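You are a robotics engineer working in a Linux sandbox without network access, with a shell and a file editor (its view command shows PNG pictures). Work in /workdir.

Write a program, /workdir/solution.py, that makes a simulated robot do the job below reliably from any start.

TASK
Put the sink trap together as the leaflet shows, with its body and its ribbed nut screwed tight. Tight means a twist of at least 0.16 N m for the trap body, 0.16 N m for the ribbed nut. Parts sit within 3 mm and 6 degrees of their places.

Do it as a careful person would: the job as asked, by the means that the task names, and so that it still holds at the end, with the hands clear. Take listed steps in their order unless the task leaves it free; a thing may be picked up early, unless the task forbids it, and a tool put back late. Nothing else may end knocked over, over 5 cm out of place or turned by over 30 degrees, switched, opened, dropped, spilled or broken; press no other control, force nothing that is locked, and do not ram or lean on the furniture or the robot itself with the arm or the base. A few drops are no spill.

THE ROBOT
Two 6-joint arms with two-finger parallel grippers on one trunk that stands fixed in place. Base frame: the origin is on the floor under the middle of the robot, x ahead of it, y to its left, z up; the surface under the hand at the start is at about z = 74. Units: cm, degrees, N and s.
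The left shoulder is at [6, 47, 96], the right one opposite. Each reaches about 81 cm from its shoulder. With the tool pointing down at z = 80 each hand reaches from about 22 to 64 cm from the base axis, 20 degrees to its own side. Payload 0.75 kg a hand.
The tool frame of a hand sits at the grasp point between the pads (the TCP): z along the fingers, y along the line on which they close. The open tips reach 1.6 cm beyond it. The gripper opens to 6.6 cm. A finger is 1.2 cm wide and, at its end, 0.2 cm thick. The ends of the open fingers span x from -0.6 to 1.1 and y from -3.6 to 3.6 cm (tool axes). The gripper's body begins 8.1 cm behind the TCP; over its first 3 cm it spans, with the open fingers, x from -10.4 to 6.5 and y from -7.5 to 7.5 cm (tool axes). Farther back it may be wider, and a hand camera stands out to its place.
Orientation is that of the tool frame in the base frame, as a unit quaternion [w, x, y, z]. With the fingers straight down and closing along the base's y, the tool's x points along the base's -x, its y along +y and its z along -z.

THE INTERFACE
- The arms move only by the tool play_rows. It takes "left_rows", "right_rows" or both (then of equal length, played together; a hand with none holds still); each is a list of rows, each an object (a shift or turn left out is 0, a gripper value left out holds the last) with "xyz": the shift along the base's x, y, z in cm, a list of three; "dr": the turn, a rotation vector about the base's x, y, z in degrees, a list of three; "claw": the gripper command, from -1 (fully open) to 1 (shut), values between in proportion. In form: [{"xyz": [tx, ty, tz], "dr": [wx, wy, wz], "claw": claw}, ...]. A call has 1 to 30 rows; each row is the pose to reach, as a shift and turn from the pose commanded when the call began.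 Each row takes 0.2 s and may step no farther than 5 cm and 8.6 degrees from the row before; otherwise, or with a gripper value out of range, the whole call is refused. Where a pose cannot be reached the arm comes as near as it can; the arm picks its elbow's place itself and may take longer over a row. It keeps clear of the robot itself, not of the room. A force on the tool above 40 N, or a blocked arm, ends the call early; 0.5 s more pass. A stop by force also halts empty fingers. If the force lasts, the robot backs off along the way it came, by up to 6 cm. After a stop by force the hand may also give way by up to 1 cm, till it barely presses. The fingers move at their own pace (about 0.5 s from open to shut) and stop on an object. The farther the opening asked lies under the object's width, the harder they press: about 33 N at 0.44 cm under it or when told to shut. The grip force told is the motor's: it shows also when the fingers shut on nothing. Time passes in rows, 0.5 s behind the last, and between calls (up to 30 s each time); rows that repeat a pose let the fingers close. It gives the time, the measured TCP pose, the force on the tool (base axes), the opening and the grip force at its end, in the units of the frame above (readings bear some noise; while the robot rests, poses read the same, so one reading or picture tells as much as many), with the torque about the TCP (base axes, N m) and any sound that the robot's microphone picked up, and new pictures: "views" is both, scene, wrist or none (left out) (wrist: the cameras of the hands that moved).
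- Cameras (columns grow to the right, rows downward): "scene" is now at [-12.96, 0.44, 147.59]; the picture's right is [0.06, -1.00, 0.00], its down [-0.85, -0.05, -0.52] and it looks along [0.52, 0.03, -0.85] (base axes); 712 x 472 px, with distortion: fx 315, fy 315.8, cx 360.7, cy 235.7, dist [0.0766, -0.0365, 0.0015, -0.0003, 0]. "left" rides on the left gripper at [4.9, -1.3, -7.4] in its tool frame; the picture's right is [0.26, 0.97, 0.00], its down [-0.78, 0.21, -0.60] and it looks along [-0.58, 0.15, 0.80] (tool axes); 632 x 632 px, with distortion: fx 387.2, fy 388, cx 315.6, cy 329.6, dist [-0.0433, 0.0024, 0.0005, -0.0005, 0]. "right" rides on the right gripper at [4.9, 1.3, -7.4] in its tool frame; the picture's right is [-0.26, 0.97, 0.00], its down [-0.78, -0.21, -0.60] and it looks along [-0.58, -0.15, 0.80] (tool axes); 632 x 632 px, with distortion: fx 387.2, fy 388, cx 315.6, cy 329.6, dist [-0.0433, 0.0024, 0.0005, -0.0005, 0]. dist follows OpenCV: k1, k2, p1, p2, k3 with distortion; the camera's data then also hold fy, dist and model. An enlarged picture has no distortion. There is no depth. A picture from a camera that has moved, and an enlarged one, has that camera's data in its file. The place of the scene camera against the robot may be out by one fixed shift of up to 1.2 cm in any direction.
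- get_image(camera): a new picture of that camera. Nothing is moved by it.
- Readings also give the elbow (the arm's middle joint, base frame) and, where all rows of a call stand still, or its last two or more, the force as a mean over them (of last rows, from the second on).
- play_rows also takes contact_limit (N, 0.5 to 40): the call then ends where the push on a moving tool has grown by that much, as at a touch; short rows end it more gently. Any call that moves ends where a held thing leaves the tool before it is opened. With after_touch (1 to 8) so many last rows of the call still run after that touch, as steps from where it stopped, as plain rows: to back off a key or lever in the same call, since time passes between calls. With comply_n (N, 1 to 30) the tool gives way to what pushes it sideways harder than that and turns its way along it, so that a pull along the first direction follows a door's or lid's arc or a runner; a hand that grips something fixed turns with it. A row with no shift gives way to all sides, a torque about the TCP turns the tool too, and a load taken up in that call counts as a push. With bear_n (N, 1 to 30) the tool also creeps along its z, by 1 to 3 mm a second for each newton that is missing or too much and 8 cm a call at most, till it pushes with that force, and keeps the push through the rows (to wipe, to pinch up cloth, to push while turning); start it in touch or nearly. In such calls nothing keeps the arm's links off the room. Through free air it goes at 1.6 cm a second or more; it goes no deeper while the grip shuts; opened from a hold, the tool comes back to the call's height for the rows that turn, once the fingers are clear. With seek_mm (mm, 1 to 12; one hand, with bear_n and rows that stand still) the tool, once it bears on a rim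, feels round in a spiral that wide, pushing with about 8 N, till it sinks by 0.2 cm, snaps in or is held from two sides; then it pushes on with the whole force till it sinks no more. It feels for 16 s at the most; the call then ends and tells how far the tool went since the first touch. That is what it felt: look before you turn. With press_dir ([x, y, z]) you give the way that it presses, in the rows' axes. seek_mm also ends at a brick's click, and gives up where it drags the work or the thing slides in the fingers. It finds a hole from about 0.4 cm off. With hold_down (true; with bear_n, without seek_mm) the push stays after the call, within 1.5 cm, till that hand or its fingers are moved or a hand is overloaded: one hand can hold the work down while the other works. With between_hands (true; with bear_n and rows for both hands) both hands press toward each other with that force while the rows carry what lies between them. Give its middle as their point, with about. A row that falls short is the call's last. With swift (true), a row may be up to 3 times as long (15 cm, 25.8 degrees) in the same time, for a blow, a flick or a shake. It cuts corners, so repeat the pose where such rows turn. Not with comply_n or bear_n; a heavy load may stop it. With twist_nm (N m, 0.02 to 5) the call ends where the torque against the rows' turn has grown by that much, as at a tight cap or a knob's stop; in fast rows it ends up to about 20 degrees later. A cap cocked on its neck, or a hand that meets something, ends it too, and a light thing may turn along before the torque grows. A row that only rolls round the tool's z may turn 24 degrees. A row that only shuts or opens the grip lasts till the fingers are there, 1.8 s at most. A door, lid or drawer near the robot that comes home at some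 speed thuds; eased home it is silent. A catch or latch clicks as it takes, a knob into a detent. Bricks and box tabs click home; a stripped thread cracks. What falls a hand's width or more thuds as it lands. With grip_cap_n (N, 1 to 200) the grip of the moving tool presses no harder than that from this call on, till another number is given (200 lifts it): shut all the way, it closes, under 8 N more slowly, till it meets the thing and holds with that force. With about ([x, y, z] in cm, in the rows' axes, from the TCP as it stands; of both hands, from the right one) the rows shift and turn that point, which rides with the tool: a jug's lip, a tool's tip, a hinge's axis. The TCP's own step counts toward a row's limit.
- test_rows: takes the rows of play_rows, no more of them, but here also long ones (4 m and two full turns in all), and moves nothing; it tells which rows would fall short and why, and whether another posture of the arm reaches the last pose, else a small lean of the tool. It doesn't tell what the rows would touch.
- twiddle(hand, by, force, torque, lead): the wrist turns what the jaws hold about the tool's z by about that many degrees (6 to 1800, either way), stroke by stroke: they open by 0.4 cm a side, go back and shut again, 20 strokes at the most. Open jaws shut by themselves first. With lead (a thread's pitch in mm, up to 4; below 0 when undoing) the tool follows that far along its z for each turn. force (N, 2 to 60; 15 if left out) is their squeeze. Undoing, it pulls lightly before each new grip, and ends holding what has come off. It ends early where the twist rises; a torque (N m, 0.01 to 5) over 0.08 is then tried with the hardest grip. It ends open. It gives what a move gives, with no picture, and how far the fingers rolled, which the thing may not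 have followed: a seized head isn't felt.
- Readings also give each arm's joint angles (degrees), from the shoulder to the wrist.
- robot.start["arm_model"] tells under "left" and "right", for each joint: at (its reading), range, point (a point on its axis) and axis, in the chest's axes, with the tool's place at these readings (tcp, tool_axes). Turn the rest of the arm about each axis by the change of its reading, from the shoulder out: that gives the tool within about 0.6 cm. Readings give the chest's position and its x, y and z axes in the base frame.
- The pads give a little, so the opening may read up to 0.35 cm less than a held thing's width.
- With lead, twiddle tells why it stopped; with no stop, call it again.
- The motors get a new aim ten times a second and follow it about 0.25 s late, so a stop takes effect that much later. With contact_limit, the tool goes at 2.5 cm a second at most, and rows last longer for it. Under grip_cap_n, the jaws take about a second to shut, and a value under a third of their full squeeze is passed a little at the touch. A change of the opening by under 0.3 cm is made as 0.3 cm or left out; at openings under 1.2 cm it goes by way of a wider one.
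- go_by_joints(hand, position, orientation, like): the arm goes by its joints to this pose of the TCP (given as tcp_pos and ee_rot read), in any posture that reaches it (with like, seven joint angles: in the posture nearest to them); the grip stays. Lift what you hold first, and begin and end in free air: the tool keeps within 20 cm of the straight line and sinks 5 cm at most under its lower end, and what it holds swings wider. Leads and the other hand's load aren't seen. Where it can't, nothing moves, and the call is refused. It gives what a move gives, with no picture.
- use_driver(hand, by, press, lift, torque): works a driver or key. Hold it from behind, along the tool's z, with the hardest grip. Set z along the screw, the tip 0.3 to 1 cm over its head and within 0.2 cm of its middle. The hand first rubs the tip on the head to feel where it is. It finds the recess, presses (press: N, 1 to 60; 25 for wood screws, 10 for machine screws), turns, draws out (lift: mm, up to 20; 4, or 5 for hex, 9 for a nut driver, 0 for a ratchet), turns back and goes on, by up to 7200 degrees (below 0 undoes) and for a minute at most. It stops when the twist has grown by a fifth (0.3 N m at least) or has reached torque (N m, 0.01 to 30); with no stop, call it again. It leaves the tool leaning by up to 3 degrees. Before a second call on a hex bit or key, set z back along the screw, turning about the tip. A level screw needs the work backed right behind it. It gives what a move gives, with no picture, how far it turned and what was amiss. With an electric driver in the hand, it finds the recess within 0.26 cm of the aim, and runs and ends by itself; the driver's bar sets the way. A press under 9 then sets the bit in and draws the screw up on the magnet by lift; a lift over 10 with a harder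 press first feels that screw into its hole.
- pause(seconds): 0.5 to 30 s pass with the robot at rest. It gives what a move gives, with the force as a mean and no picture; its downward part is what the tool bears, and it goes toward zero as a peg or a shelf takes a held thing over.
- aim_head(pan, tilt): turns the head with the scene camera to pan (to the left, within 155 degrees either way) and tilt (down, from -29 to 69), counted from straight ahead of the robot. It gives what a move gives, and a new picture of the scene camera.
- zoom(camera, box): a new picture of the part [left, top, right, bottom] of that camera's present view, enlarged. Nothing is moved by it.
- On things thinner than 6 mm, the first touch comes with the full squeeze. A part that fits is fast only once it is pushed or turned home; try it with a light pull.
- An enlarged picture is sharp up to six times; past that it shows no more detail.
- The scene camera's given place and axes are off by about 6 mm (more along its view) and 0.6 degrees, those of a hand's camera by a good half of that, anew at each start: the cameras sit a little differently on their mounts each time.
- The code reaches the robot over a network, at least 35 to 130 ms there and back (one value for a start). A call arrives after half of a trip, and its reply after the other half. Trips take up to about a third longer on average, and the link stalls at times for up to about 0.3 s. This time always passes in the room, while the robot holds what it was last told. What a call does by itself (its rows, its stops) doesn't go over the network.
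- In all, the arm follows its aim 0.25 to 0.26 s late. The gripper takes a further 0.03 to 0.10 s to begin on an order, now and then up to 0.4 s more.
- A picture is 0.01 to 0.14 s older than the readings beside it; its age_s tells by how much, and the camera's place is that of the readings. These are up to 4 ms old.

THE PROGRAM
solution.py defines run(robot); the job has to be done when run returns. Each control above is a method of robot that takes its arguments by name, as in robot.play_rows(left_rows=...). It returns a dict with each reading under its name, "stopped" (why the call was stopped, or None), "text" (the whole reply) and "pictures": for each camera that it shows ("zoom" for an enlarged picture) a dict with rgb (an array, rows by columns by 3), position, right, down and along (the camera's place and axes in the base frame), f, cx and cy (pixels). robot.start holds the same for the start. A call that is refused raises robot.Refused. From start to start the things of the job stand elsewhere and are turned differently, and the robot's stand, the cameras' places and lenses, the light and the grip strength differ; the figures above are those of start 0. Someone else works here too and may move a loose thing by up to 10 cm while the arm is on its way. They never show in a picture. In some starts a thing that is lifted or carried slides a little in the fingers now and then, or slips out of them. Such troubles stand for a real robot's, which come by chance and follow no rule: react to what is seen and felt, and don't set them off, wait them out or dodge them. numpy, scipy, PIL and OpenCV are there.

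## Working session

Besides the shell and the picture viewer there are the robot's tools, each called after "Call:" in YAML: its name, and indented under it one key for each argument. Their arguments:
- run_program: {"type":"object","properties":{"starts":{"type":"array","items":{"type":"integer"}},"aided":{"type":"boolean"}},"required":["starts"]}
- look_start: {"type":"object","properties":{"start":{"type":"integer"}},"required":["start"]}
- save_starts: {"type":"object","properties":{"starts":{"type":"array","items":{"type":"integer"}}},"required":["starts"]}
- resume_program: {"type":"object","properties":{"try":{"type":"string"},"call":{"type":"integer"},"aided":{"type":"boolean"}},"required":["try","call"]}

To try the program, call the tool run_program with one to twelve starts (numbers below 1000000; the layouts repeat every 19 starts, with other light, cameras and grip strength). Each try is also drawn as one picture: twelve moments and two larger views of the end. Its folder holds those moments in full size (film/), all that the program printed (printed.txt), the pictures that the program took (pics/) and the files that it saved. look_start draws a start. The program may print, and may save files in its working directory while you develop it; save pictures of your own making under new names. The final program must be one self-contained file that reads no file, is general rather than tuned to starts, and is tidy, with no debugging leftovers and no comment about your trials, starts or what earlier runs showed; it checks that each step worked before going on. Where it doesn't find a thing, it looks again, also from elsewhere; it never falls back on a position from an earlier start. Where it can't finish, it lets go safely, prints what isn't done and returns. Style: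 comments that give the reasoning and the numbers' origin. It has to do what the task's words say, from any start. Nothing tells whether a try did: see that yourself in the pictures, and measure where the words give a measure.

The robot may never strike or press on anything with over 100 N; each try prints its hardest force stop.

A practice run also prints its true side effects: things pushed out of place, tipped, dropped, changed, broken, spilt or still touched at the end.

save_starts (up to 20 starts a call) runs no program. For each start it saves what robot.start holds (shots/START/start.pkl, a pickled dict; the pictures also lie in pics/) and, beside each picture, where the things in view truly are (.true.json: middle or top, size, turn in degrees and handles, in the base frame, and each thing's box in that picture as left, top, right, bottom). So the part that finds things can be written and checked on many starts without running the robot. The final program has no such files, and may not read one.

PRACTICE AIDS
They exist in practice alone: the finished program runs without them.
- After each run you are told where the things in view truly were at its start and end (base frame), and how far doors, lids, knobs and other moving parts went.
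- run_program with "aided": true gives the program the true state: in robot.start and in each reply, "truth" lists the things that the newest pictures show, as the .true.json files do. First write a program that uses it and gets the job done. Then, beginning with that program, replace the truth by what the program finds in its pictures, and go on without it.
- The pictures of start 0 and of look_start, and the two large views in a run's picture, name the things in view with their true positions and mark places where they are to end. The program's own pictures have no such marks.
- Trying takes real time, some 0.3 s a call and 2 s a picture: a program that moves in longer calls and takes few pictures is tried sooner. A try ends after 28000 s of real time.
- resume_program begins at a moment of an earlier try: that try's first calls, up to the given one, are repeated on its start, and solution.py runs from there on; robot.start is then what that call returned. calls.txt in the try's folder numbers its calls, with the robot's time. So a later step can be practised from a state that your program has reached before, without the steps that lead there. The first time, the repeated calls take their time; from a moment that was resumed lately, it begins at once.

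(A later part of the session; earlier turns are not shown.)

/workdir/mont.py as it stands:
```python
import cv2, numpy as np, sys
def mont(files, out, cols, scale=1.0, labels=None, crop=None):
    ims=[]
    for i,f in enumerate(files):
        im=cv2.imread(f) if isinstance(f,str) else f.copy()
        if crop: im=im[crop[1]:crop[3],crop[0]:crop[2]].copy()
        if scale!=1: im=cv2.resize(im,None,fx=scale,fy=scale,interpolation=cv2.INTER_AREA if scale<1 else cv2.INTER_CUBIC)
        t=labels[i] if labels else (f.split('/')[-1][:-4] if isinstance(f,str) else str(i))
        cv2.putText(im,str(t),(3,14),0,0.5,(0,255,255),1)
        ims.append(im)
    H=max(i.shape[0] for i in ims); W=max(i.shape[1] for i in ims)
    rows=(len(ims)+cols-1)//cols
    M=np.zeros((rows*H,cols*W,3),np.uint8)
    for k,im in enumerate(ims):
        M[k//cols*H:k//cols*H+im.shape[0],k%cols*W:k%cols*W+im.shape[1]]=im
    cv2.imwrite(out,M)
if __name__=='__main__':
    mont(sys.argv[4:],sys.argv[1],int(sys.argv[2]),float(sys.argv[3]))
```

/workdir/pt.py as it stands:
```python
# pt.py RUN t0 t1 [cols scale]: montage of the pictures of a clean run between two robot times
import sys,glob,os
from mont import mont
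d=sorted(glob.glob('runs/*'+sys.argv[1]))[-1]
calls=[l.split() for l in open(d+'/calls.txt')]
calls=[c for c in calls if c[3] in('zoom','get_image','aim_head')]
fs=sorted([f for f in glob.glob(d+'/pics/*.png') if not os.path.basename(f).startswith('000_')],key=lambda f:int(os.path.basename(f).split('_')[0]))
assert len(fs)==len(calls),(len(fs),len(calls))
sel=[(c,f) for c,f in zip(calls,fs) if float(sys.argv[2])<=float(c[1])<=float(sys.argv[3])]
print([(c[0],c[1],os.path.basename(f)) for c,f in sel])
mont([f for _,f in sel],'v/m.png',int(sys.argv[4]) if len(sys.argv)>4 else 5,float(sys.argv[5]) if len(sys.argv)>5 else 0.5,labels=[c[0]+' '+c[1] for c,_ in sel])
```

View /workdir/v/m145.png

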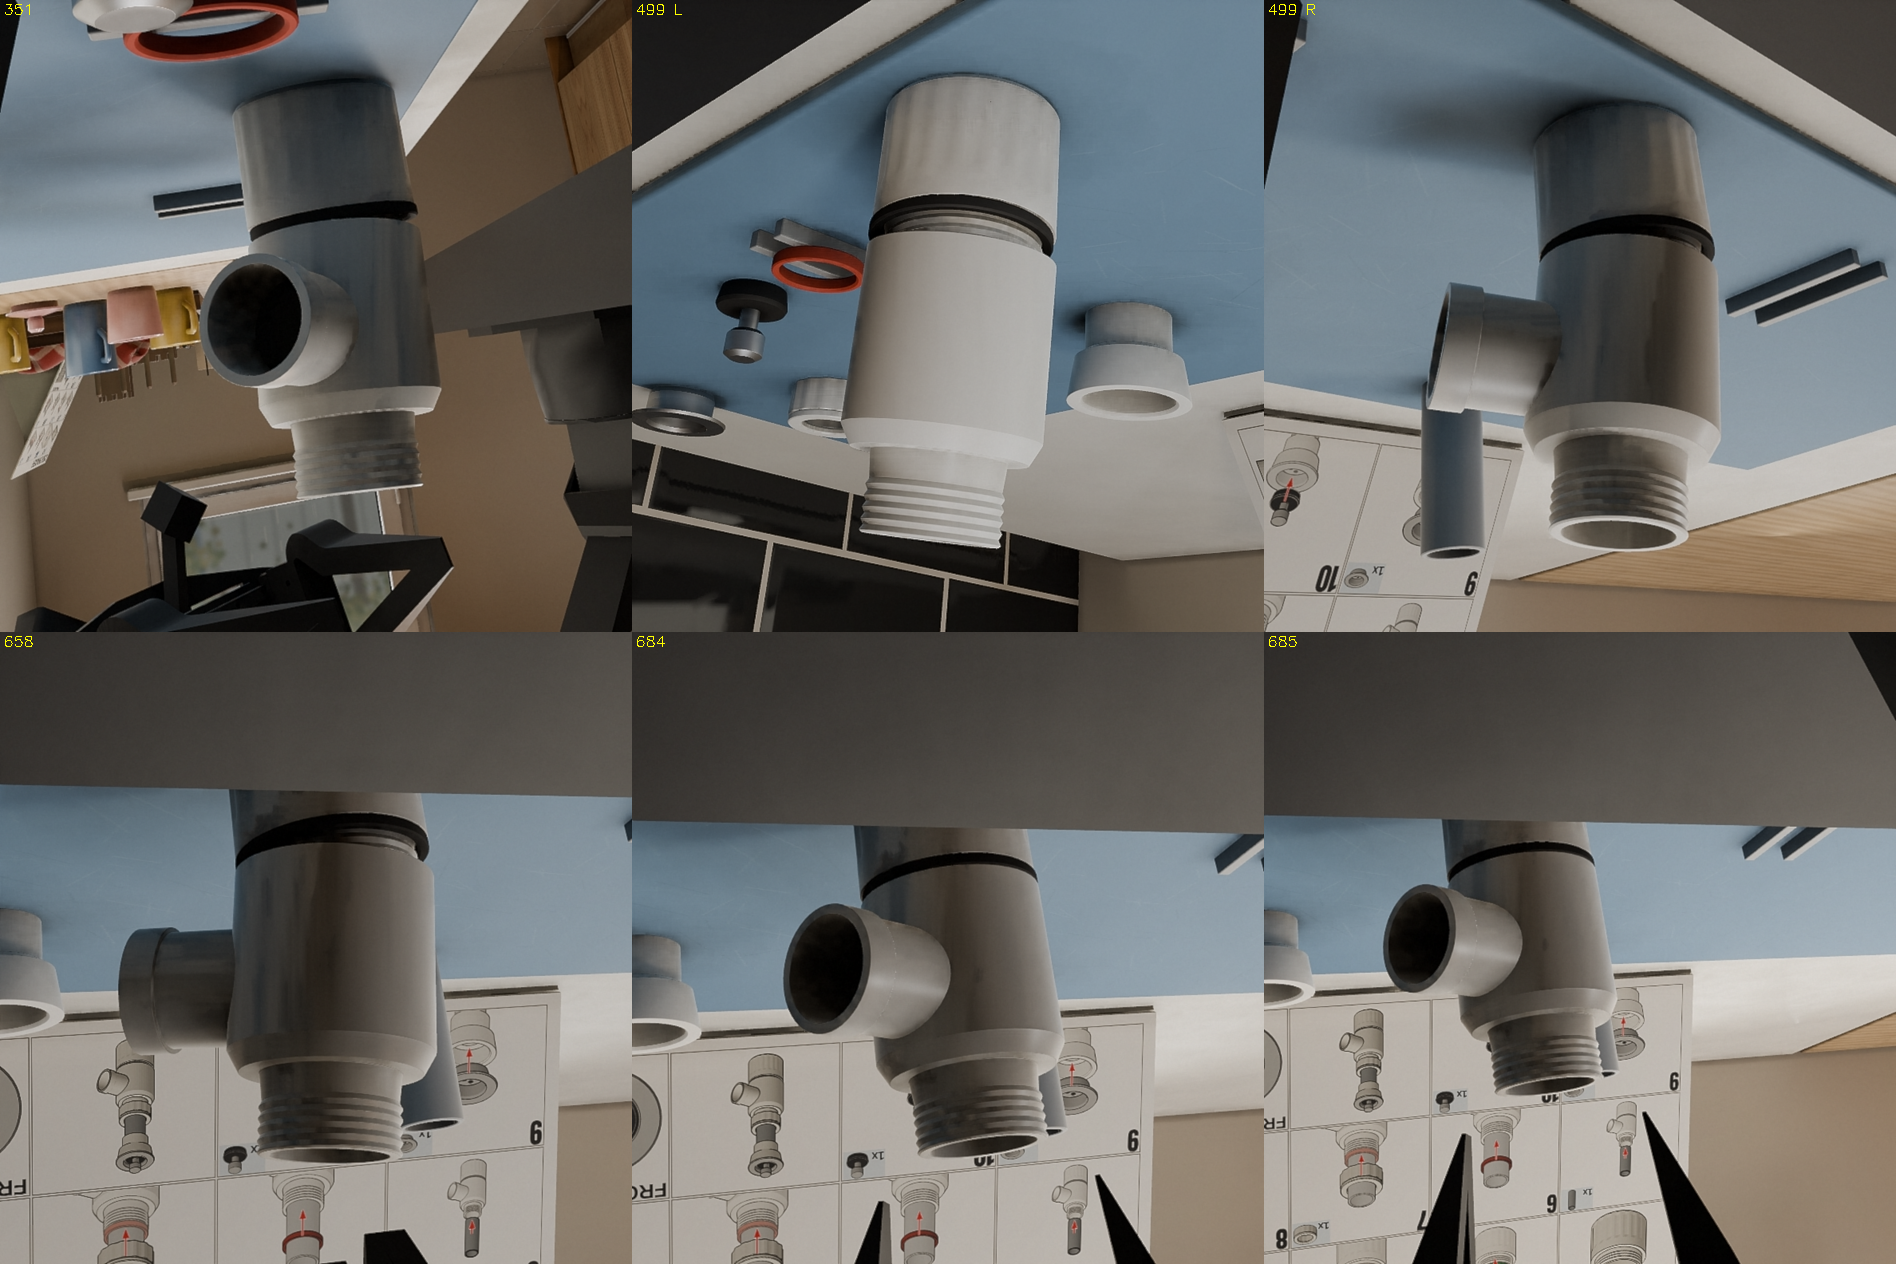

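```bash
cd /workdir && grep -n "    def add" -A75 solution.py; ls *.py | tr '\n' ' '; ls src; cat build.py; cat rec.py | head -80
```

```text
598:    def add(self, item, spread):
599-        item.slot = slice(len(self.cov), len(self.cov) + 6)
600-        self.items.append(item)
601-        self.cov = np.pad(self.cov, (0, 6))
602-        self.loosen(item, spread)
603-        return item
604-
605-    def loosen(self, item, spread, hinge=None):
606-        """Add doubt; that of a frame's turn is about the hinge, a point in its carrier's frame."""
607-        root = np.diag(spread * np.ones(6))
608-        if hinge is not None:
609-            root[:3, 3:] = np.radians(np.cross(root[3:, 3:], apply(item.local, item.pivot) - hinge)).T
610-        self.cov[item.slot, item.slot] += root @ root.T
611-
612-    def forget(self, item, spread, hinge=None):
613-        self.cov[item.slot] = self.cov[:, item.slot] = 0
614-        self.loosen(item, spread, hinge)
615-
616-    def nudge(self, change):
617-        for item in self.items:
618-            item.nudge(change[item.slot])
619-
620-    def copy(self):
621-        return self.cov.copy(), [dict(vars(item)) for item in self.items]
622-
623-    def revert(self, copy):
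624-        self.cov = copy[0].copy()
625-        for item, state in zip(self.items, copy[1]):
626-            vars(item).update(state)
627-
628-
629-class Angles:
630-    """One number for each joint of an arm."""
631-
632-    def __init__(self, value=0.0):
633-        self.value = np.full(6, value)
634-
635-    def nudge(self, change):
636-        self.value = self.value + change
637-
638-
639-class Frame:
640-    """A pose in the base frame or, with a carrier, in that arm's tool frame.  Its six numbers
641-    are a shift along these axes and a turn about the pivot."""
642-
643-    def __init__(self, local, pivot=(0, 0, 0), carrier=None):
644-        self.local, self.pivot, self.carrier = local, pivot, carrier
645-
646-    @property
647-    def pose(self):
648-        return self.carrier.pose @ self.local if self.carrier else self.local
649-
650-    def nudge(self, change):
651-        self.local = about(apply(self.local, self.pivot), change[3:], change[:3]) @ self.local
652-
653-    def slope(self, point, size):
654-        """How a point that rides on this frame shifts and turns with each number of the belief."""
655-        result = self.carrier.slope(point, size) if self.carrier else np.zeros((6, size))
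656-        axes = self.carrier.pose[:3, :3] if self.carrier else np.eye(3)
657-        lever = point - apply(self.pose, self.pivot)
658-        result[:, self.slot] = np.block([[axes, np.radians(np.cross(axes.T, lever)).T],
659-                                         [np.zeros((3, 3)), axes]])
660-        return result
661-
662-
663-class Camera(Frame):
664-    """The pose that comes with a picture is only the first guess: its error changes with the
665-    wrist's roll, while the joint angles and a learnt mount give the pose to 0.2 mm."""
666-
667-    def __init__(self, name, picture, carrier=None):
668-        self.name, self.wide = name, View(picture)
669-        super().__init__(inverse(carrier.pose) @ self.wide.pose if carrier else self.wide.pose, carrier=carrier)
670-
671-
672-class Part(Frame):
673-    def __init__(self, shape, members=None, carrier=None):
--
1821:    def add(self, part):
1822-        """Take a part to the trap, by way of the board if no one grip serves at both ends."""
1823-        support, (_, entry, rest) = self.support(part), JOINTS[part.shape]
1824-        if not self.stuck(part):
1825-            goals = spins(upright(support.pose) @ pose((entry + 0.7 if part.shape in RINGS else rest) * UP))
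1826-            lift = self.top()[2] + 2 - goals[0][2, 3]
1827-            if part.shape is PIPE and lean(part.pose) > 45 and part.pose[0, 2] > 0:     # its ends are alike
1828-                part.local = part.local @ pose(PIPE.height * UP, pitch(180))
1829-            plan = self.plan(part, part.pose, goals, lift)
1830-            # A cost of 6 is a grip with 6 mm of room, or at the limit of a joint and rolled as well.
1831-            relay = self.relay(part, goals, lift, plan.cost - 2) if plan.cost > 6 else Plan()
1832-            if relay.arm:
1833-                return self.shift(part, relay)
1834-            if not plan.arm:
1835-                return self.make_room(part)
1836-            arm = plan.arm
1837-            self.pick(part, plan)
1838-            self.go(arm, pose(lift * UP) @ plan.goal @ inverse(part.local), sinking=True)
1839-            self.observe_from(arm.other, apply(support.pose, support.shape.height * UP))
1840-            (self.hook if part.shape in RINGS else self.insert)(arm, plan.goal)
1841-            self.release(arm, support)
1842-            if part.shape is WASHER:
1843-                self.leave_rim(arm, support)
1844-            self.withdraw(arm)
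1845-            self.inspect(part, self.cameras(arm))
1846-        # A seal that has stuck on the thread may look like one that is down, so it is always pushed.
1847-        if self.stuck(part) and (part.shape is SEAL or not part.fitted):
1848-            self.coax(part)
1849-        if not part.fitted:
1850-            raise Trouble(f"the {part.shape.name} isn't in its place")
1851-
1852-    def make_room(self, part):
1853-        """No hand gets at a part, so the loose one that stands nearest to it is moved away."""
1854-        gaps = {other: gap(other.members, other.pose, skin(part.members, part.pose))
1855-                for other in self.parts.values() if other.found and not other.fitted and other is not part}
1856-        if min(gaps.values(), default=3) < 3:
1857-            nearest = min(gaps, key=gaps.get)
1858-            return self.shift(nearest, self.relay(nearest))
1859-        if part.thing().middle[0] > self.board[1, 0]:       # behind the board, it may be a drawing on the leaflet
1860-            self.deny(part)
1861-        raise Trouble(f"there is no way to take the {part.shape.name}")
1862-
1863-    def stuck(self, part):
1864-        """Is this a ring that is nearly round its tube?  One that hangs beside it is taken up again."""
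1865-        middle = apply(part.local, part.shape.middle)
1866-        return (part.shape in RINGS and part.carrier and lean(part.local) < 25
1867-                and length(middle[:2]) < 0.55 and middle[2] < JOINTS[part.shape][1] + 0.45)
1868-
1869-    def sight_support(self, views, support, shares=(1, 5)):
1870-        """The trap is loose on the board and its upper parts have play, so a touch shifts them."""
1871-        bowl = self.parts[BOWL]
1872-        for share in shares:
1873-            self.belief.loosen(bowl, [0.07 * share, 0.07 * share, 0, 0, 0, 0])
1874-            if self.sight(views, support, [[0.01, 0.01, 0.01, 0.4 * share, 0.4 * share, 0]], support.local[:3, 3]):
1875-                return True
1876-        return False
1877-
1878-    def aim(self, arm, shares=(1, 5)):
1879-        """Measure the load against the mouth of its support, with both hands' cameras."""
1880-        part, support = arm.load, self.support(arm.load)
1881-        points = apply(support.pose, support.shape.skin)
1882-        views = self.watch(arm, self.cameras(arm), corners(points[points[:, 2] > points[:, 2].max() - 6], 0.5))
1883-        if not views or not self.sight_support(views, support, shares):
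1884-            raise Trouble(f"the {part.shape.name} isn't seen over the {support.shape.name}")
1885-
1886-    def insert(self, arm, goal):
1887-        """Lower the load into its support.  The tightest fits have 0.5 mm of play, so it may land
1888-        on the rim; then it goes up and tries again, later on a little off the measured axis."""
1889-        part, support, (_, entry, rest) = arm.load, self.support(arm.load), JOINTS[arm.load.shape]
1890-
1891-        def mark(height):
1892-            return apply(support.pose, height * UP) + aside
1893-
1894-        def sink(height, **options):
1895-            return arm.glide(mark(height), part.local[:3, 3], **options)
1896-        self.aim(arm)
an.py build.py chk.py dev.py ed.py lib0.py mont.py off.py p1.py p10.py p11.py p12.py p13.py p2.py p3.py p4.py p5.py p6.py p7.py p8.py p9.py pc.py pm.py prof.py pt.py rec.py rp.py sol046.py sol052.py sol071.py solution.py t1.py t10.py t11.py t12.py t13.py t14.py t15.py t16.py t17.py t18.py t2.py t20.py t21.py t22.py t23.py t24.py t25.py t26.py t27.py t28.py t29.py t3.py t30.py t31.py t32.py t33.py t34.py t35.py t36.py t37.py t38.py t39.py t4.py t40.py t41.py t42.py t43.py t44.py t5.py t6.py t7.py t8.py t9.py x1.py x2.py x3.py x4.py x5.py x6.py x7.py x8.py a_geom.py
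b_shapes.py
c_vision.py
d_belief.py
e_arm.py
f_world.py
g_plan.py
h_hands.py
i_job.py
import sys,glob
# python3 build.py [devfile]  -> solution.py
src=''.join(open(f).read() for f in sorted(glob.glob('/workdir/src/*.py')))
for f in sys.argv[1:]: src+='\n\n'+open(f).read()
open('/workdir/solution.py','w').write(src)
compile(src,'solution.py','exec'); print(len(src.split('\n')),'lines')
# ---- dev only: recorder / checkpoints / logging
import pickle, os, glob, io, traceback, time as _time
np.set_printoptions(precision=2,suppress=True,linewidth=220)
DRAW=False; TROUBLED=False
def LOG(*a): print(*a,file=open('out.txt','a'))
class Rec:
    def __init__(s,robot):
        s.r=robot; s.start=robot.start; s.Refused=robot.Refused; s.log=[]; s.truth={}; s.n=0; s.t=0; s.fmax=0; s.keep('start',{},robot.start)
    def keep(s,name,kw,r):
        c=dict(r); c['pictures']={k:{a:b for a,b in p.items() if a!='rgb'} for k,p in r.get('pictures',{}).items()}; c.pop('text',None)
        s.log.append((name,kw,c)); s.t=r.get('time_s',s.t)
        for t in r.get('truth') or []: s.truth[t['name'].split()[-1]]=dict(t,n=s.n)
        for l in (r.get('text') or '').split('\n'):
            if any(w in l for w in ('sound','heard','thud','crack','click')) or (l.startswith('stopped') and 'torque grew' not in l): LOG('  !!',s.n,name,l[:200])
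    def __getattr__(s,name):
        def call(**kw):
            s.n+=1
            try: r=getattr(s.r,name)(**kw)
            except s.Refused as e: LOG('  !! refused',s.n,name,str(e)[:300]); raise
            s.keep(name,kw,r); return r
        return call
    def save(s): pickle.dump(s.log,open('log.pkl','wb'))
def _named():
    d={k:v for k,v in globals().items() if isinstance(v,(Shape,type))}
    d['F1'],d['F-1']=FINGERS[1],FINGERS[-1]; return d
def dump(W,what,name):
    ids={id(v):k for k,v in _named().items() if not isinstance(v,type) or v.__module__==World.__module__}; ids[id(W.robot)]='robot'
    class P(pickle.Pickler):
        def persistent_id(s,o): return ids.get(id(o))
        def reducer_override(s,o):
            if id(type(o)) in ids and not isinstance(o,type):
                d=dict(o.__dict__)
                if isinstance(o,View): d['_edges']={}; d['_layers']={}; d['rgb']=None
                return object.__new__,(type(o),),d
            return NotImplemented
    P(open(name,'wb')).dump(what)
def undump(name,robot):
    d=_named(); d['robot']=robot
    class U(pickle.Unpickler):
        def persistent_load(s,k): return d[k]
    return U(open(name,'rb')).load()
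def checkpoint(W,label):
    W.arms[0].call(W.robot.pause,seconds=0.5)
    r=W.robot; key='%.2f_%.2f_%.2f'%(r.t,*r.log[-1][2]['left_tcp_pos'][:2])
    dump(W,(W,r.truth,r.n),f'state_{key}.pkl'); LOG('== %s  t %.1f n %d (call %d)'%(label,r.t,r.n,len(r.log)-1))
def restore(robot):
    if not robot.start.get('time_s'): return None
    key='%.2f_%.2f_%.2f'%(robot.start['time_s'],*robot.start['left_tcp_pos'][:2]); fs=sorted(glob.glob(f'/workdir/runs/*/state_{key}.pkl'))
    if not fs: fs=sorted(glob.glob('/workdir/runs/*/state_%.2f_*.pkl'%robot.start['time_s']))
    W,T,n=undump(fs[-1],robot); robot.truth={**T,**robot.truth}; robot.n=n
    for a in W.arms: a.note(robot.start)
    return W
def tr(W,*names):
    return ' '.join('%s%s t%d z%.1f%s'%(n[:4],t['centre'][:2],t['tilt'],t['foot_top_z'][0],'' if W.robot.n-t['n']<4 else '?') for n in names for t in [W.robot.truth.get(n)] if t)
def _wrap(cls,name):
    def deco(f):
        old=getattr(cls,name); setattr(cls,name,lambda self,*a,**k: f(old,self,*a,**k))
    return deco
@_wrap(World,'fit')
def _(old,self,view,part):
    t=old(self,view,part); self._fit=t and (t.match,t.seen); return t
@_wrap(World,'measure')
def _(old,self,view,part,**k):
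    before=part.pose; ok=old(self,view,part,**k); d=Thing(part.members,before).motion_to(part.pose)
    LOG('     m',self.robot.n,view.camera.name,part.shape.name,{True:'+',False:'-',None:'?'}[ok],'%.2f/%.0f'%(self._fit or (0,0)),d[:3],'rot %.1f lean %.1f'%(length(d[3:]),lean(part.pose)),part.pose[:3,3])
    view.pose=view.camera.pose
    if DRAW or ok is False:
        im=cv2.cvtColor(view.rgb,cv2.COLOR_RGB2BGR)
        for u,v in part.thing().outline(view,self.in_the_way(view.camera,part))[1]: cv2.circle(im,(int(u*8),int(v*8)),6,(0,0,255),-1,16,3)
        cv2.imwrite('m%04d_%s_%s.jpg'%(self.robot.n,view.camera.name,part.shape.name),im)
    return ok
@_wrap(World,'search')
def _(old,self,views,parts,**k):
    old(self,views,parts,**k)
    if parts: LOG('  search',self.robot.n,*['%s%s l%.0f'%(p.shape.name[:4],p.pose[:2,3],lean(p.pose)) if p.found else '**'+p.shape.name for p in parts])
@_wrap(Arm,'shift')
def _(old,self,steps,**k):
    old(self,steps,**k)
    if getattr(self,'_goal',None) is not None:
        self._trace.append('%.0f,%.0f,%.0f(%.0f|%.0f)'%(*(100*(self._goal[0]-apply(self.pose,self._goal[1]))@yaw(self.angles[0])),100*self.behind(),self.force[2]))
```

```bash
cd /workdir && sed -n 1896,1935p solution.py; sed -n '358,386p' runs/072_start145/calls.txt; cat pc.py | head -30; ls runs | tail -30
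```

```text
        self.aim(arm)
        for aside in [0, 0, *(0.07 * heading(angle) for angle in range(0, 1000, 144))]:
            axes = turn(swing(goal[:3, 2], support.pose[:3, 2])) @ goal[:3, :3]
            self.move(arm, arm.run_up(pose(mark(entry + 1.3), axes) @ inverse(part.local)), sinking=True)
            sink(entry + 0.25)
            self.aim(arm)
            depth = max(entry - 0.6, rest)
            sink(depth)
            if part.pose[2, 3] < mark(depth)[2] + 0.25:
                # It is only let down, not pressed: the loose trap would rock.
                return sink(rest + 0.1, within=0.1)
        raise Trouble(f"the {part.shape.name} doesn't go in")

    def hook_pose(self, arm, goal):
        """The tool's pose in which a ring is tilted by 8 mm across, its far side down behind the
        tube.  Also that side's inner edge in the tool frame, the way from it to the fingers (which
        is across the arm), and the tilt as a rotation vector."""
        ring, (tube, depth, _, _) = arm.load, HOOKS[arm.load.shape]
        rim = apply(self.support(ring).pose, JOINTS[ring.shape][1] * UP)
        pinched = unit(apply(inverse(ring.local), PINCH) * [1, 1, 0])
        way = np.cross(UP, heading(bearing(rim - arm.shoulder)))
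        way *= np.sign(way @ goal[:3, :3] @ pinched)
        tilt = np.degrees(0.4 / tube) * np.cross(way, UP)
        tool = pose(axes=turn(tilt) @ yaw(bearing(way) - bearing(pinched))) @ inverse(ring.local)
        edge = apply(ring.local, -ring.shape.solids[0].start[:, 0].min() * pinched)
        return pose(rim - tube * way - depth * UP - apply(tool, edge)) @ tool, edge, way, tilt

    def hook(self, arm, goal):
        """A ring has 0.5 mm of play, and a finger inside it.  Its far side is hooked behind the tube
        and drawn snug, which centres it.  Only if it is then seen round the tube is it let go.  That
        finger has to stay over the rim: caught between ring and tube, it would lift the ring off."""
        ring, support, entry = arm.load, self.support(arm.load), JOINTS[arm.load.shape][1]
        _, _, loose, snug = HOOKS[ring.shape]
        for _ in range(4):
            for height in (2.5, 1.3):
                self.aim(arm)
                tool, edge, way, tilt = self.hook_pose(arm, goal)
                hover = pose(height * UP - loose * way) @ tool
                self.move(arm, arm.straight(arm.pose, hover)[:-1] + arm.run_up(hover), sinking=True)
            arm.glide(apply(tool, edge) - loose * way, edge, within=0.05)
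358 658.7 s play_rows
359 658.7 s zoom
360 658.8 s zoom
361 661.9 s play_rows
362 663.3 s play_rows
363 664.6 s play_rows
364 666.0 s play_rows
365 667.4 s play_rows
366 668.8 s play_rows
367 670.2 s play_rows
368 671.2 s play_rows
369 673.4 s play_rows
370 674.2 s go_by_joints
371 675.0 s go_by_joints
372 675.9 s play_rows
373 676.7 s play_rows
374 677.5 s play_rows
375 678.3 s play_rows
376 679.1 s play_rows
377 679.9 s play_rows
378 680.6 s play_rows
379 681.5 s go_by_joints
380 682.9 s play_rows
381 684.6 s play_rows
382 684.7 s zoom
383 684.8 s zoom
384 685.6 s zoom
385 685.7 s zoom
386 690.0 s play_rows
def plan(W,part,target,slants=(-30,-15,0,15,25,35,45),liked=28):
    best=(np.inf,); sh=part.shape
    for arm in W.arms:
        room=Room(W,arm,[part])
        for slant in slants:
          for wall in ((1,-1) if sh in WALLS else (1,)):
            c1=room.best([(abs(slant-liked)/20,part.pose@grip_pose(sh,s,slant,wall),s) for s in range(0,360,15)],opening(sh))
            if c1[0]>=best[0]: continue
            c2=Room(W,arm,[p for p in W.parts.values() if p.fitted or p is part]).best([(0,target@grip_pose(sh,s,slant,wall),s) for s in range(0,360,15)],opening(sh))
            if c1[0]+c2[0]<best[0]: best=(c1[0]+c2[0],arm,grip_pose(sh,c1[2],slant,wall),target@pose(axes=yaw(c2[2]-c1[2])),slant,c1[2],c2[2],wall)
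    LOG('plan',part.shape.name,best[0],best[1].side,best[4:]); return best[1:4]
def run(robot):
    robot=Rec(robot)
    try: probe(robot)
    finally: robot.save()
def upright(at): return about(at[:3,3],swing(at[:3,2],UP))@at
def carry(W,arm,target,height):
    part=arm.load; W.go(arm,pose(height*UP)@target@inverse(part.local),sinking=True)

def tr(W,name):
    t=W.robot.truth[name]; return name,t['centre'],t['tilt'],t['yaw'],t['foot_top_z']
def snap(W,cam,pts,name=None):
    v=W.picture(cam,pts); cv2.imwrite('m%03d.jpg'%W.robot.n,v.rgb[...,::-1]); return v
def refind(W,part):
    part.carrier=part.holder=None; part.local=truepose(W.robot.truth[part.shape.name]); W.belief.forget(part,[.1,.1,.02,.1,.1,.1])
    for a in W.arms:
        if a.load is part: a.load=None

def hooked(W,arm,support,top,tube,inner,tilt=8,over=.15):
    """tool pose + far point (tool frame) + pull direction"""
065_start210
066_start210
067_start210
068_start210
069_start202
070_start202
071_start124
071_start125
071_start126
071_start127
071_start128
071_start129
071_start130
071_start131
071_start132
071_start133
071_start134
071_start135
072_start136
072_start137
072_start138
072_start139
072_start140
072_start141
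072_start142
072_start143
072_start144
072_start145
072_start146
072_start147
```

```bash
cd /workdir && python3 pt.py 072_start145 300 352 6 0.5; cp v/m.png v/m145b.png; python3 pt.py 072_start144 300 480 8 0.4 >/dev/null; cp v/m.png v/m144.png
```

```text
[('192', '311.9', '221_zoom.png'), ('197', '331.2', '227_zoom.png'), ('198', '331.3', '228_zoom.png'), ('203', '337.9', '234_zoom.png'), ('204', '338.0', '235_zoom.png'), ('214', '351.6', '245_zoom.png'), ('215', '351.7', '246_zoom.png')]
```

View /workdir/v/m145b.png

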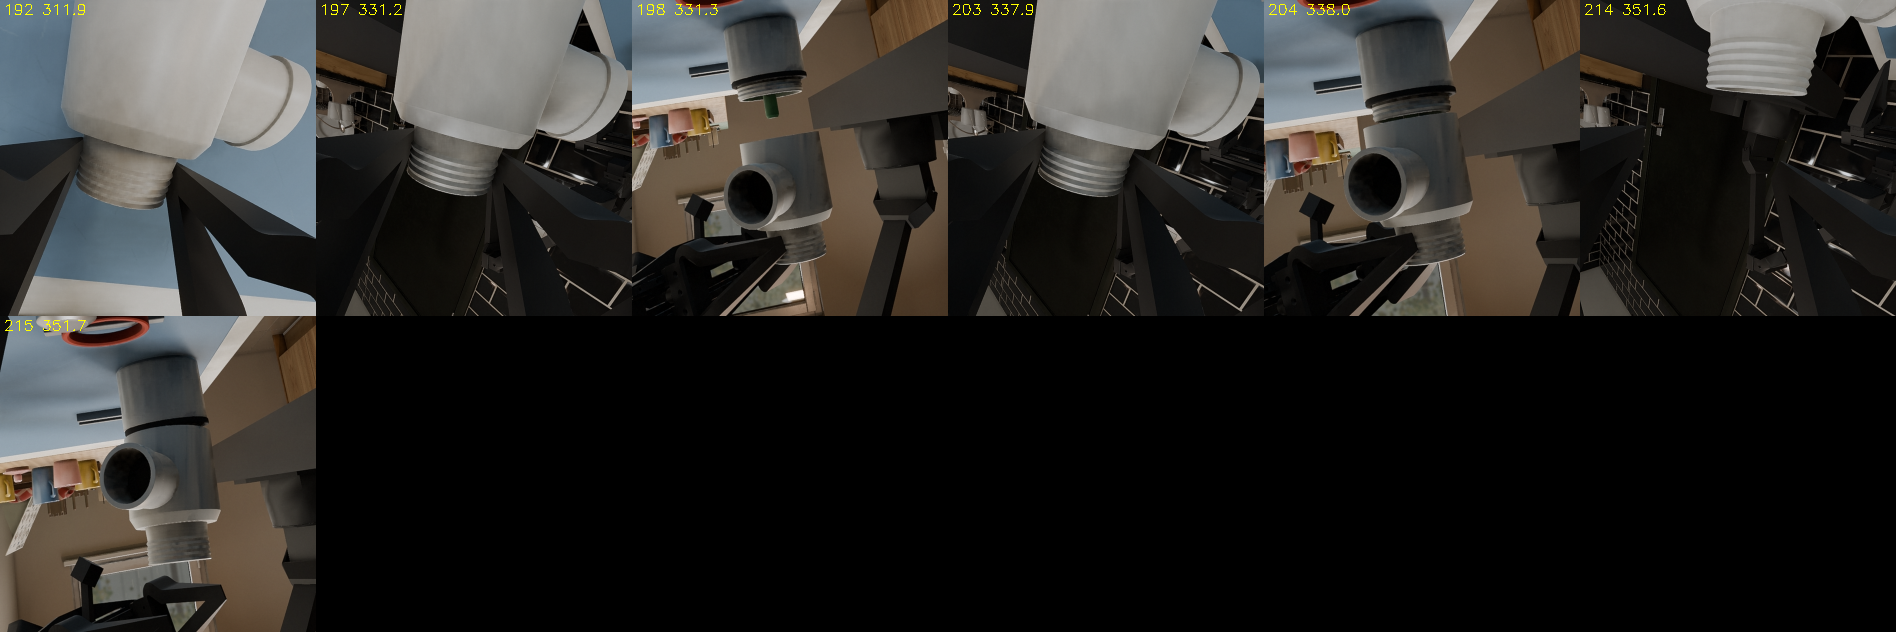

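View /workdir/v/m144.png

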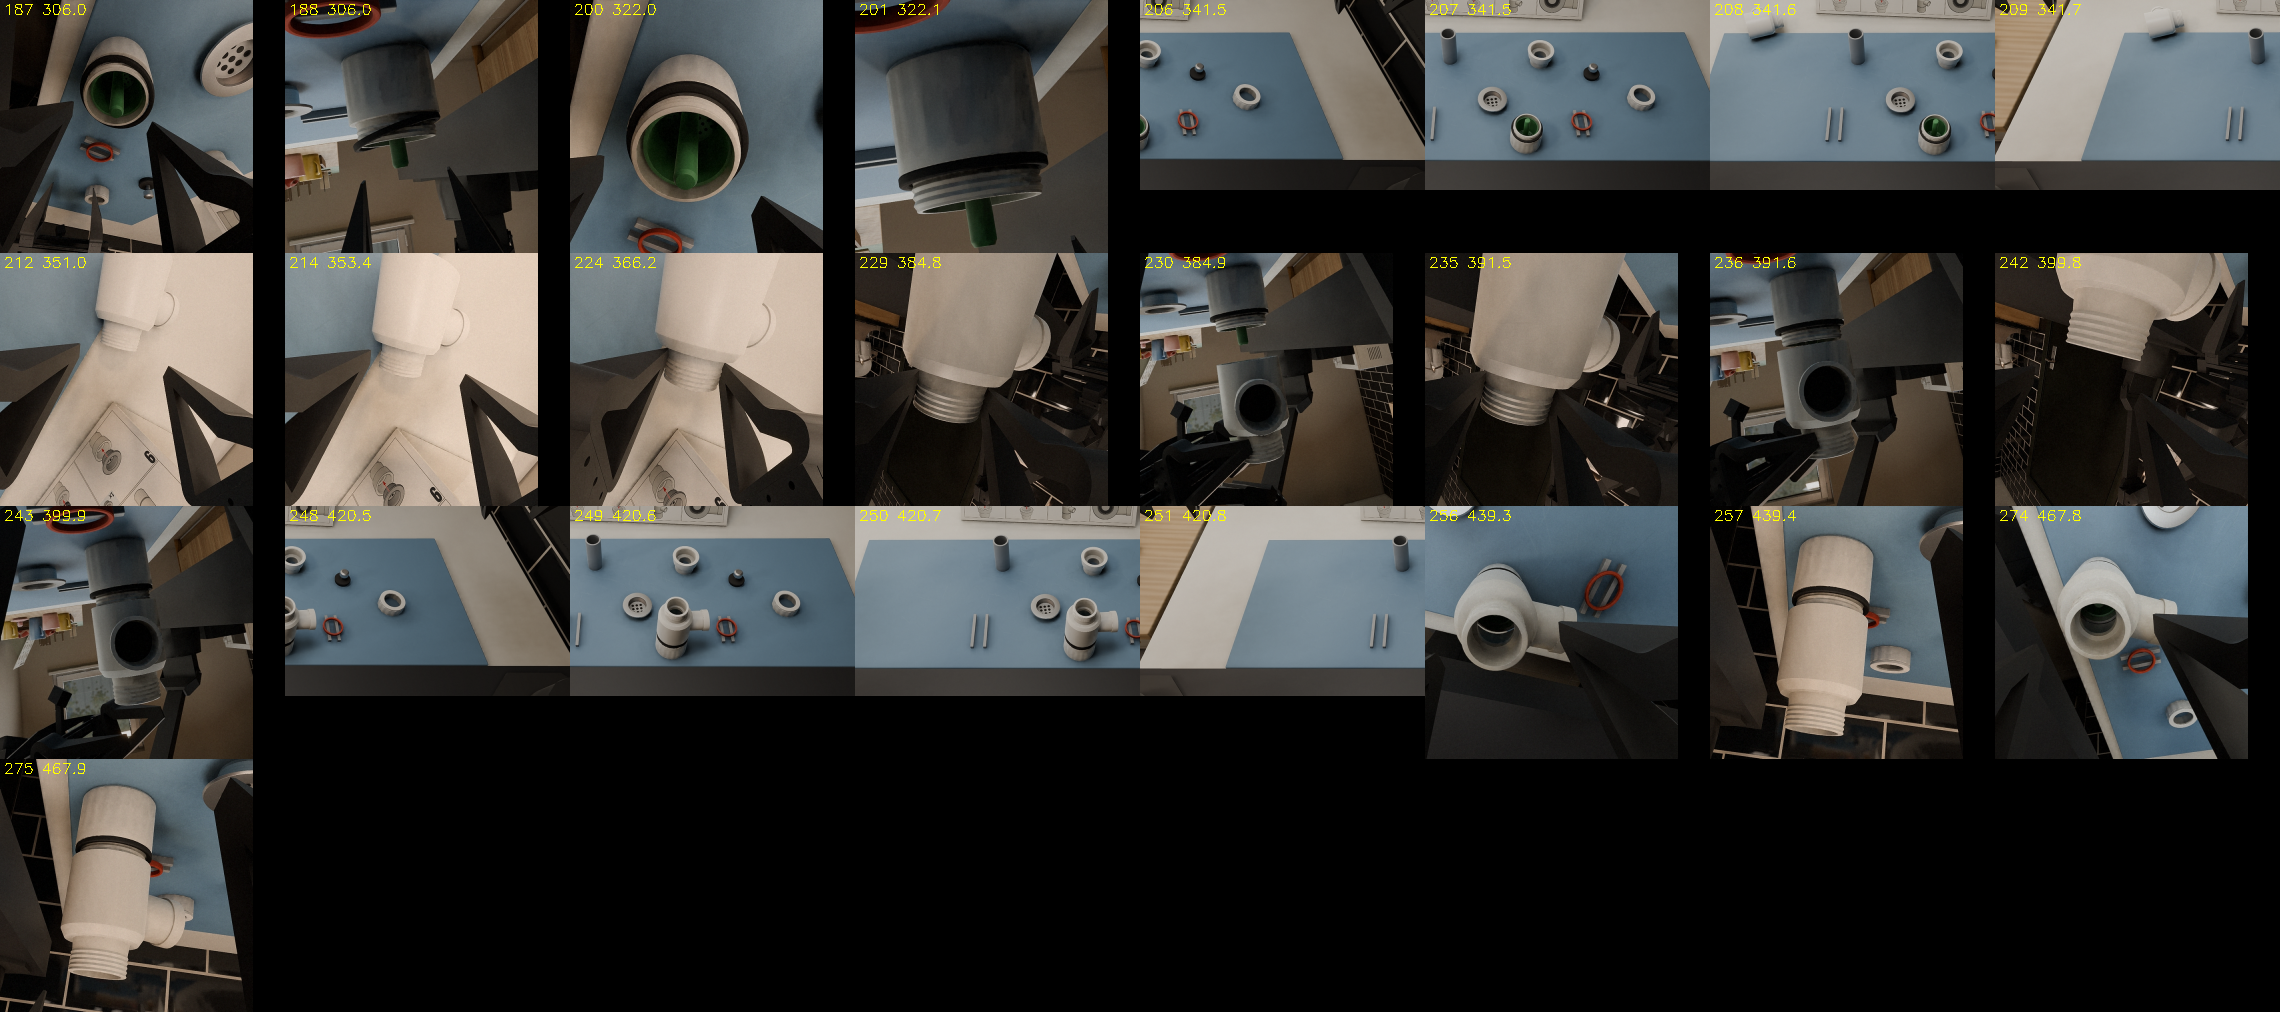

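```bash
cd /workdir && awk '$2>435 && $2<560 {printf "%s:%.1f:%s ", $1, $2-p, substr($4,1,1); if ($4=="zoom") printf "\n"} {p=$2}' runs/072_start144/calls.txt; echo; sed -n 80,200p rec.py; cat x8.py | head -60
```

```text
255:6.0:p 256:0.1:z 
257:0.1:z 
258:3.0:p 259:1.4:p 260:1.4:p 261:1.4:p 262:1.3:p 263:1.4:p 264:1.4:p 265:1.0:p 266:2.4:p 267:2.4:p 268:2.4:p 269:2.4:p 270:2.4:p 271:0.8:g 272:1.4:p 273:1.8:p 274:0.1:z 
275:0.1:z 
276:7.1:p 277:6.6:p 278:3.8:p 279:1.4:p 280:1.3:p 281:1.4:p 282:1.4:p 283:1.4:p 284:1.4:p 285:1.0:p 286:2.4:p 287:2.3:p 288:2.4:p 289:2.4:p 290:2.4:p 291:0.8:g 292:1.4:p 293:1.8:p 294:0.0:z 
295:0.1:z 
296:7.4:p 297:6.6:p 298:3.9:p 299:1.4:p 300:1.4:p 301:1.3:p 302:1.4:p 303:1.4:p 304:1.4:p 305:1.0:p 306:2.3:p 307:2.6:p 308:2.4:p 309:2.4:p 310:2.4:p 311:0.9:g 312:1.3:p 313:1.8:p 314:0.1:z 
315:0.1:z 

        self._trace.append('%.0f,%.0f,%.0f(%.0f|%.0f)'%(*(100*(self._goal[0]-apply(self.pose,self._goal[1]))@yaw(self.angles[0])),100*self.behind(),self.force[2]))
@_wrap(Arm,'glide')
def _(old,self,goal,point,**k):
    self._goal=(goal,point); self._trace=['%.0f,%.0f,%.0f(|%.0f)'%(*(100*(goal-apply(self.pose,point))@yaw(self.angles[0])),self.force[2])]
    ok=old(self,goal,point,**k); self._goal=None
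    LOG('    glide',self.robot.n,ok,*self._trace); return ok
@_wrap(Hands,'pick')
def _(old,self,part,plan):
    g=plan.grip; LOG('  pick',part.shape.name,plan.arm.side,'cost %.1f slant %.0f'%(plan.cost,-np.degrees(np.arctan2(g[2,0],-g[2,2]))),'q',plan.arm.solve(part.pose@g).round(0),'->',plan.arm.solve(plan.goal@g).round(0),plan.goal[:3,3],tr(self,part.shape.name))
    old(self,part,plan); LOG('  held',self.robot.n,plan.arm.width,'lean %.1f'%lean(part.pose),tr(self,part.shape.name))
@_wrap(Job,'aim')
def _(old,self,arm,**k):
    old(self,arm,**k); p=arm.load; s=self.support(p); rel=inverse(s.pose)@p.pose
    LOG('   aim',self.robot.n,rel[:3,3]@s.pose[:3,:3].T@yaw(arm.angles[0]),'lean %.1f'%lean(rel),tr(self,p.shape.name,s.shape.name))
@_wrap(Job,'inspect')
def _(old,self,part,cameras,*a,**k):
    dump(self,(self,part,cameras,len(self.robot.log)),'insp_%04d_%s.pkl'%(self.robot.n,part.shape.name))
    old(self,part,cameras,*a,**k); LOG('  inspect',self.robot.n,part.shape.name,part.found,part.fitted,part.local[:3,3],'lean %.1f'%lean(part.local),tr(self,part.shape.name,self.support(part).shape.name))
@_wrap(Job,'stroke')
def _(old,self,arm,part,way):
    k=len(self.robot.log); t=old(self,arm,part,way)
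    LOG('  stroke',self.robot.n,way,'%.2f'%t,*['%.0f:%.2f/%.0f'%(c[arm.side+'_joint angles'][6],-Rotation.from_quat(np.roll(c[arm.side+'_ee_rot'],-1)).as_matrix()[:,2]@c[arm.side+'_torque'],length(c[arm.side+'_force'])) for _,_,c in self.robot.log[k:]]); return t
@_wrap(Job,'advance')
def _(old,self,troubled):
    checkpoint(self,self.left_to_do()[0][0]+(' (again)' if troubled else ''))
    try: old(self,troubled)
    except Trouble as e: LOG('  TROUBLE',self.robot.n,e); raise
    except Exception: LOG('  TROUBLE (bug)',traceback.format_exc()); raise
@_wrap(Job,'prepare')
def _(old,self):
    old(self); LOG('  board',self.board.mean(0),tr(self,'board'),*[a.offset.value for a in self.arms])
    LOG('  errors',*['%s%s'%(s.name[:3],(p.pose[:2,3]-self.robot.truth[s.name]['centre'][:2]).round(1)) for s,p in self.parts.items() if s.name in self.robot.truth and s is not BODY])
_Job=Job
def run(robot):
    robot=Rec(robot); t0=_time.time()
    try:
        job=restore(robot) or Job(robot); job.work()
        print('left:',[n for n,_,_ in job.left_to_do()][:1],'twists',[round(job.parts[s].tight,2) for s in THREADS],'calls',robot.n,'t',robot.t,'real %.0f'%(_time.time()-t0))
    except Exception: LOG(traceback.format_exc()); print(traceback.format_exc()[-600:])
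    finally: robot.save()
# dev only: the stuck pipe of 055_start210, from call 745 (before the release)
def run(robot):
    robot=Rec(robot)
    W,part,cams,n=undump(glob.glob('/workdir/runs/055_start210/insp_0747_washer.pkl')[0],robot)
    arm=W.arms[1]; r=robot.pause(seconds=.5)
    for a in W.arms: a.note(r)
    log=pickle.load(open('/workdir/runs/055_start210/log.pkl','rb'))
    rows=log[747][1]['right_rows']; arm.command=arm.solve(pose(-np.array(rows[-1]['xyz']))@arm.tool(arm.command))
    pipe=W.parts[PIPE]
    def st(l): print(l,tr(W,'pipe','washer'),arm.pose[:3,3],arm.width,arm.force)
    ss=W.sight_support
    def spy(views,support,*a,**k):
        m=[round(t.match,2) for v in views for t in [W.fit(v,support)] if t]
        r=ss(views,support,*a,**k); st(f'sight {m} {r}'); return r
    W.sight_support=spy
    st('start'); arm.open_to(1.31); st('open')
    W.leave_rim(arm,pipe); st('left'); W.withdraw(arm); st('up')
    W.inspect(part,cams); print(part.found,part.fitted,W.stuck(part))
    if W.stuck(part) and not part.fitted: W.coax(part); st('coaxed'); print(part.fitted)
```

```bash
cd /workdir && cat > t45.py <<'E'
# count the screwing strokes of clean runs from the rhythm of their calls
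import glob,re,sys
for d in sorted(glob.glob('runs/05[234]_*')+glob.glob('runs/07[1-9]_*')):
    c=[l.split() for l in open(d+'/calls.txt')]
    t=[float(x[1]) for x in c]; dt=[0]+[b-a for a,b in zip(t,t[1:])]
    groups=[]
    for i in range(3,len(c)-12):
        # push (about 1.0 s) after a closing row, followed by turning calls
        if c[i][3]=='play_rows' and 0.85<dt[i]<1.2 and c[i-1][3]=='play_rows' and 1.2<dt[i-1]<2.2 and c[i+1][3]=='play_rows':
            k=0
            while k<5 and c[i+1+k][3]=='play_rows' and 2.1<dt[i+1+k]<3.0: k+=1
            j=i+1
            while c[j][3]!='zoom' and j<len(c)-1: j+=1
            g=sum(x[3]=='go_by_joints' for x in c[i:j])
            if g and j-i<24 and (k or g>=3):
                if groups and t[i]-groups[-1][-1][0]<120: groups[-1].append((t[i],k,g))
                else: groups.append([(t[i],k,g)])
    print(d[5:],' | '.join(' '.join('%d%s'%(k,'T'*(g>1)) for _,k,g in G) for G in groups))
E
python3 t45.py; grep -h "stroke" runs/0[4-7]*/out.txt | wc -l
```

```text
052_start100 5 5 5 4T | 5 5 5 3T
052_start101 5 5 5 4T | 5 5 5 3T
052_start102 5 5 5 4T | 5 5 5 3T
052_start103 5 5 5 4T | 5 5 5 3T
052_start104 5 5 5 4T | 5 5 5 3T
052_start105 5 5 5 4T | 5 5 5 3T
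052_start106 5 5 5 4T | 5 5 5 3T
052_start107 5 5 5 4T | 5 5 5 3T
052_start108 5 5 5 4T | 5 5 5 3T
052_start109 5 5 5 4T | 5 5 5 4T
052_start110 5 5 5 3T | 5 5 4T
052_start111 5 5 5 4T | 5 5 5 3T
053_start112 5 5 5 4T | 5 5 5 3T
053_start113 5 5 5 4 0T | 5 5 5 3T
053_start114 5 5 5 4T | 5 5 5 4T
053_start115 5 5 5 3T | 5 5 5 3T
053_start116 5 5 5 4T | 5 5 5 4T
053_start117 5 5 5 4T | 5 5 5 3T
053_start118 5 5 5 4T | 5 5 5 3T
053_start119 5 5 5 4T | 5 5 5 3T
053_start120 5 5 5 4T | 5 5 5 4T
053_start121 5 5 5 4T | 5 5 5 3T
053_start122 5 5 5 4T | 5 5 5 3T
053_start123 5 5 5 5T | 5 5 5 3T
054_start200 5 5 5 5T | 5 5 5 3T
054_start201 
054_start202 5 5 5 4T | 5 5 5 5T
054_start203 
054_start204 5 5 4T | 5 5 5 3T
054_start205 5 5 5 4T
054_start206 5 5 5 4T
054_start207 5 5 5 3T | 5 5 5 4T
054_start208 
054_start209 
054_start210 5 5 5 4T
054_start211 
071_start124 5 5 5 4T | 5 5 5 4T
071_start125 5 5 5 5T | 5 5 5 4
071_start126 5 5 5 4T | 5 5 5 4T
071_start127 5 5 5 4T | 5 5 5 3T
071_start128 5 5 5 4T | 5 5 5 3T
071_start129 5 5 5 4T | 5 5 5 3T
071_start130 5 5 5 4T | 5 5 5 3 0T
071_start131 5 5 5 4T | 5 5 5 3T
071_start132 5 5 5 4T | 5 5 5 3T
071_start133 5 5 5 3T | 5 5 5 3T
071_start134 5 5 5 4T | 5 5 5 3T
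071_start135 5 5 5 3T | 5 5 5 4T
072_start136 5 5 5 4 0T | 5 5 5 3T
072_start137 5 5 5 4T | 5 5 5 3T
072_start138 5 5 5 4T | 5 5 5 4T
072_start139 5 5 5 4T | 5 5 5 3T
072_start140 5 5 5 4T | 5 5 5 3T
072_start141 5 5 5 4T | 5 5 4 4 0T
072_start142 5 5 5 | 5 5 4T
072_start143 5 5 5 4T | 5 5 5 4T
072_start144 5 5 5 4T | 5 5 5
072_start145 1T | 5 5 5 3T
072_start146 5 5 5 4T | 5 5 5 3T
072_start147 5 5 5 4T | 5 5 5 3T
446
```

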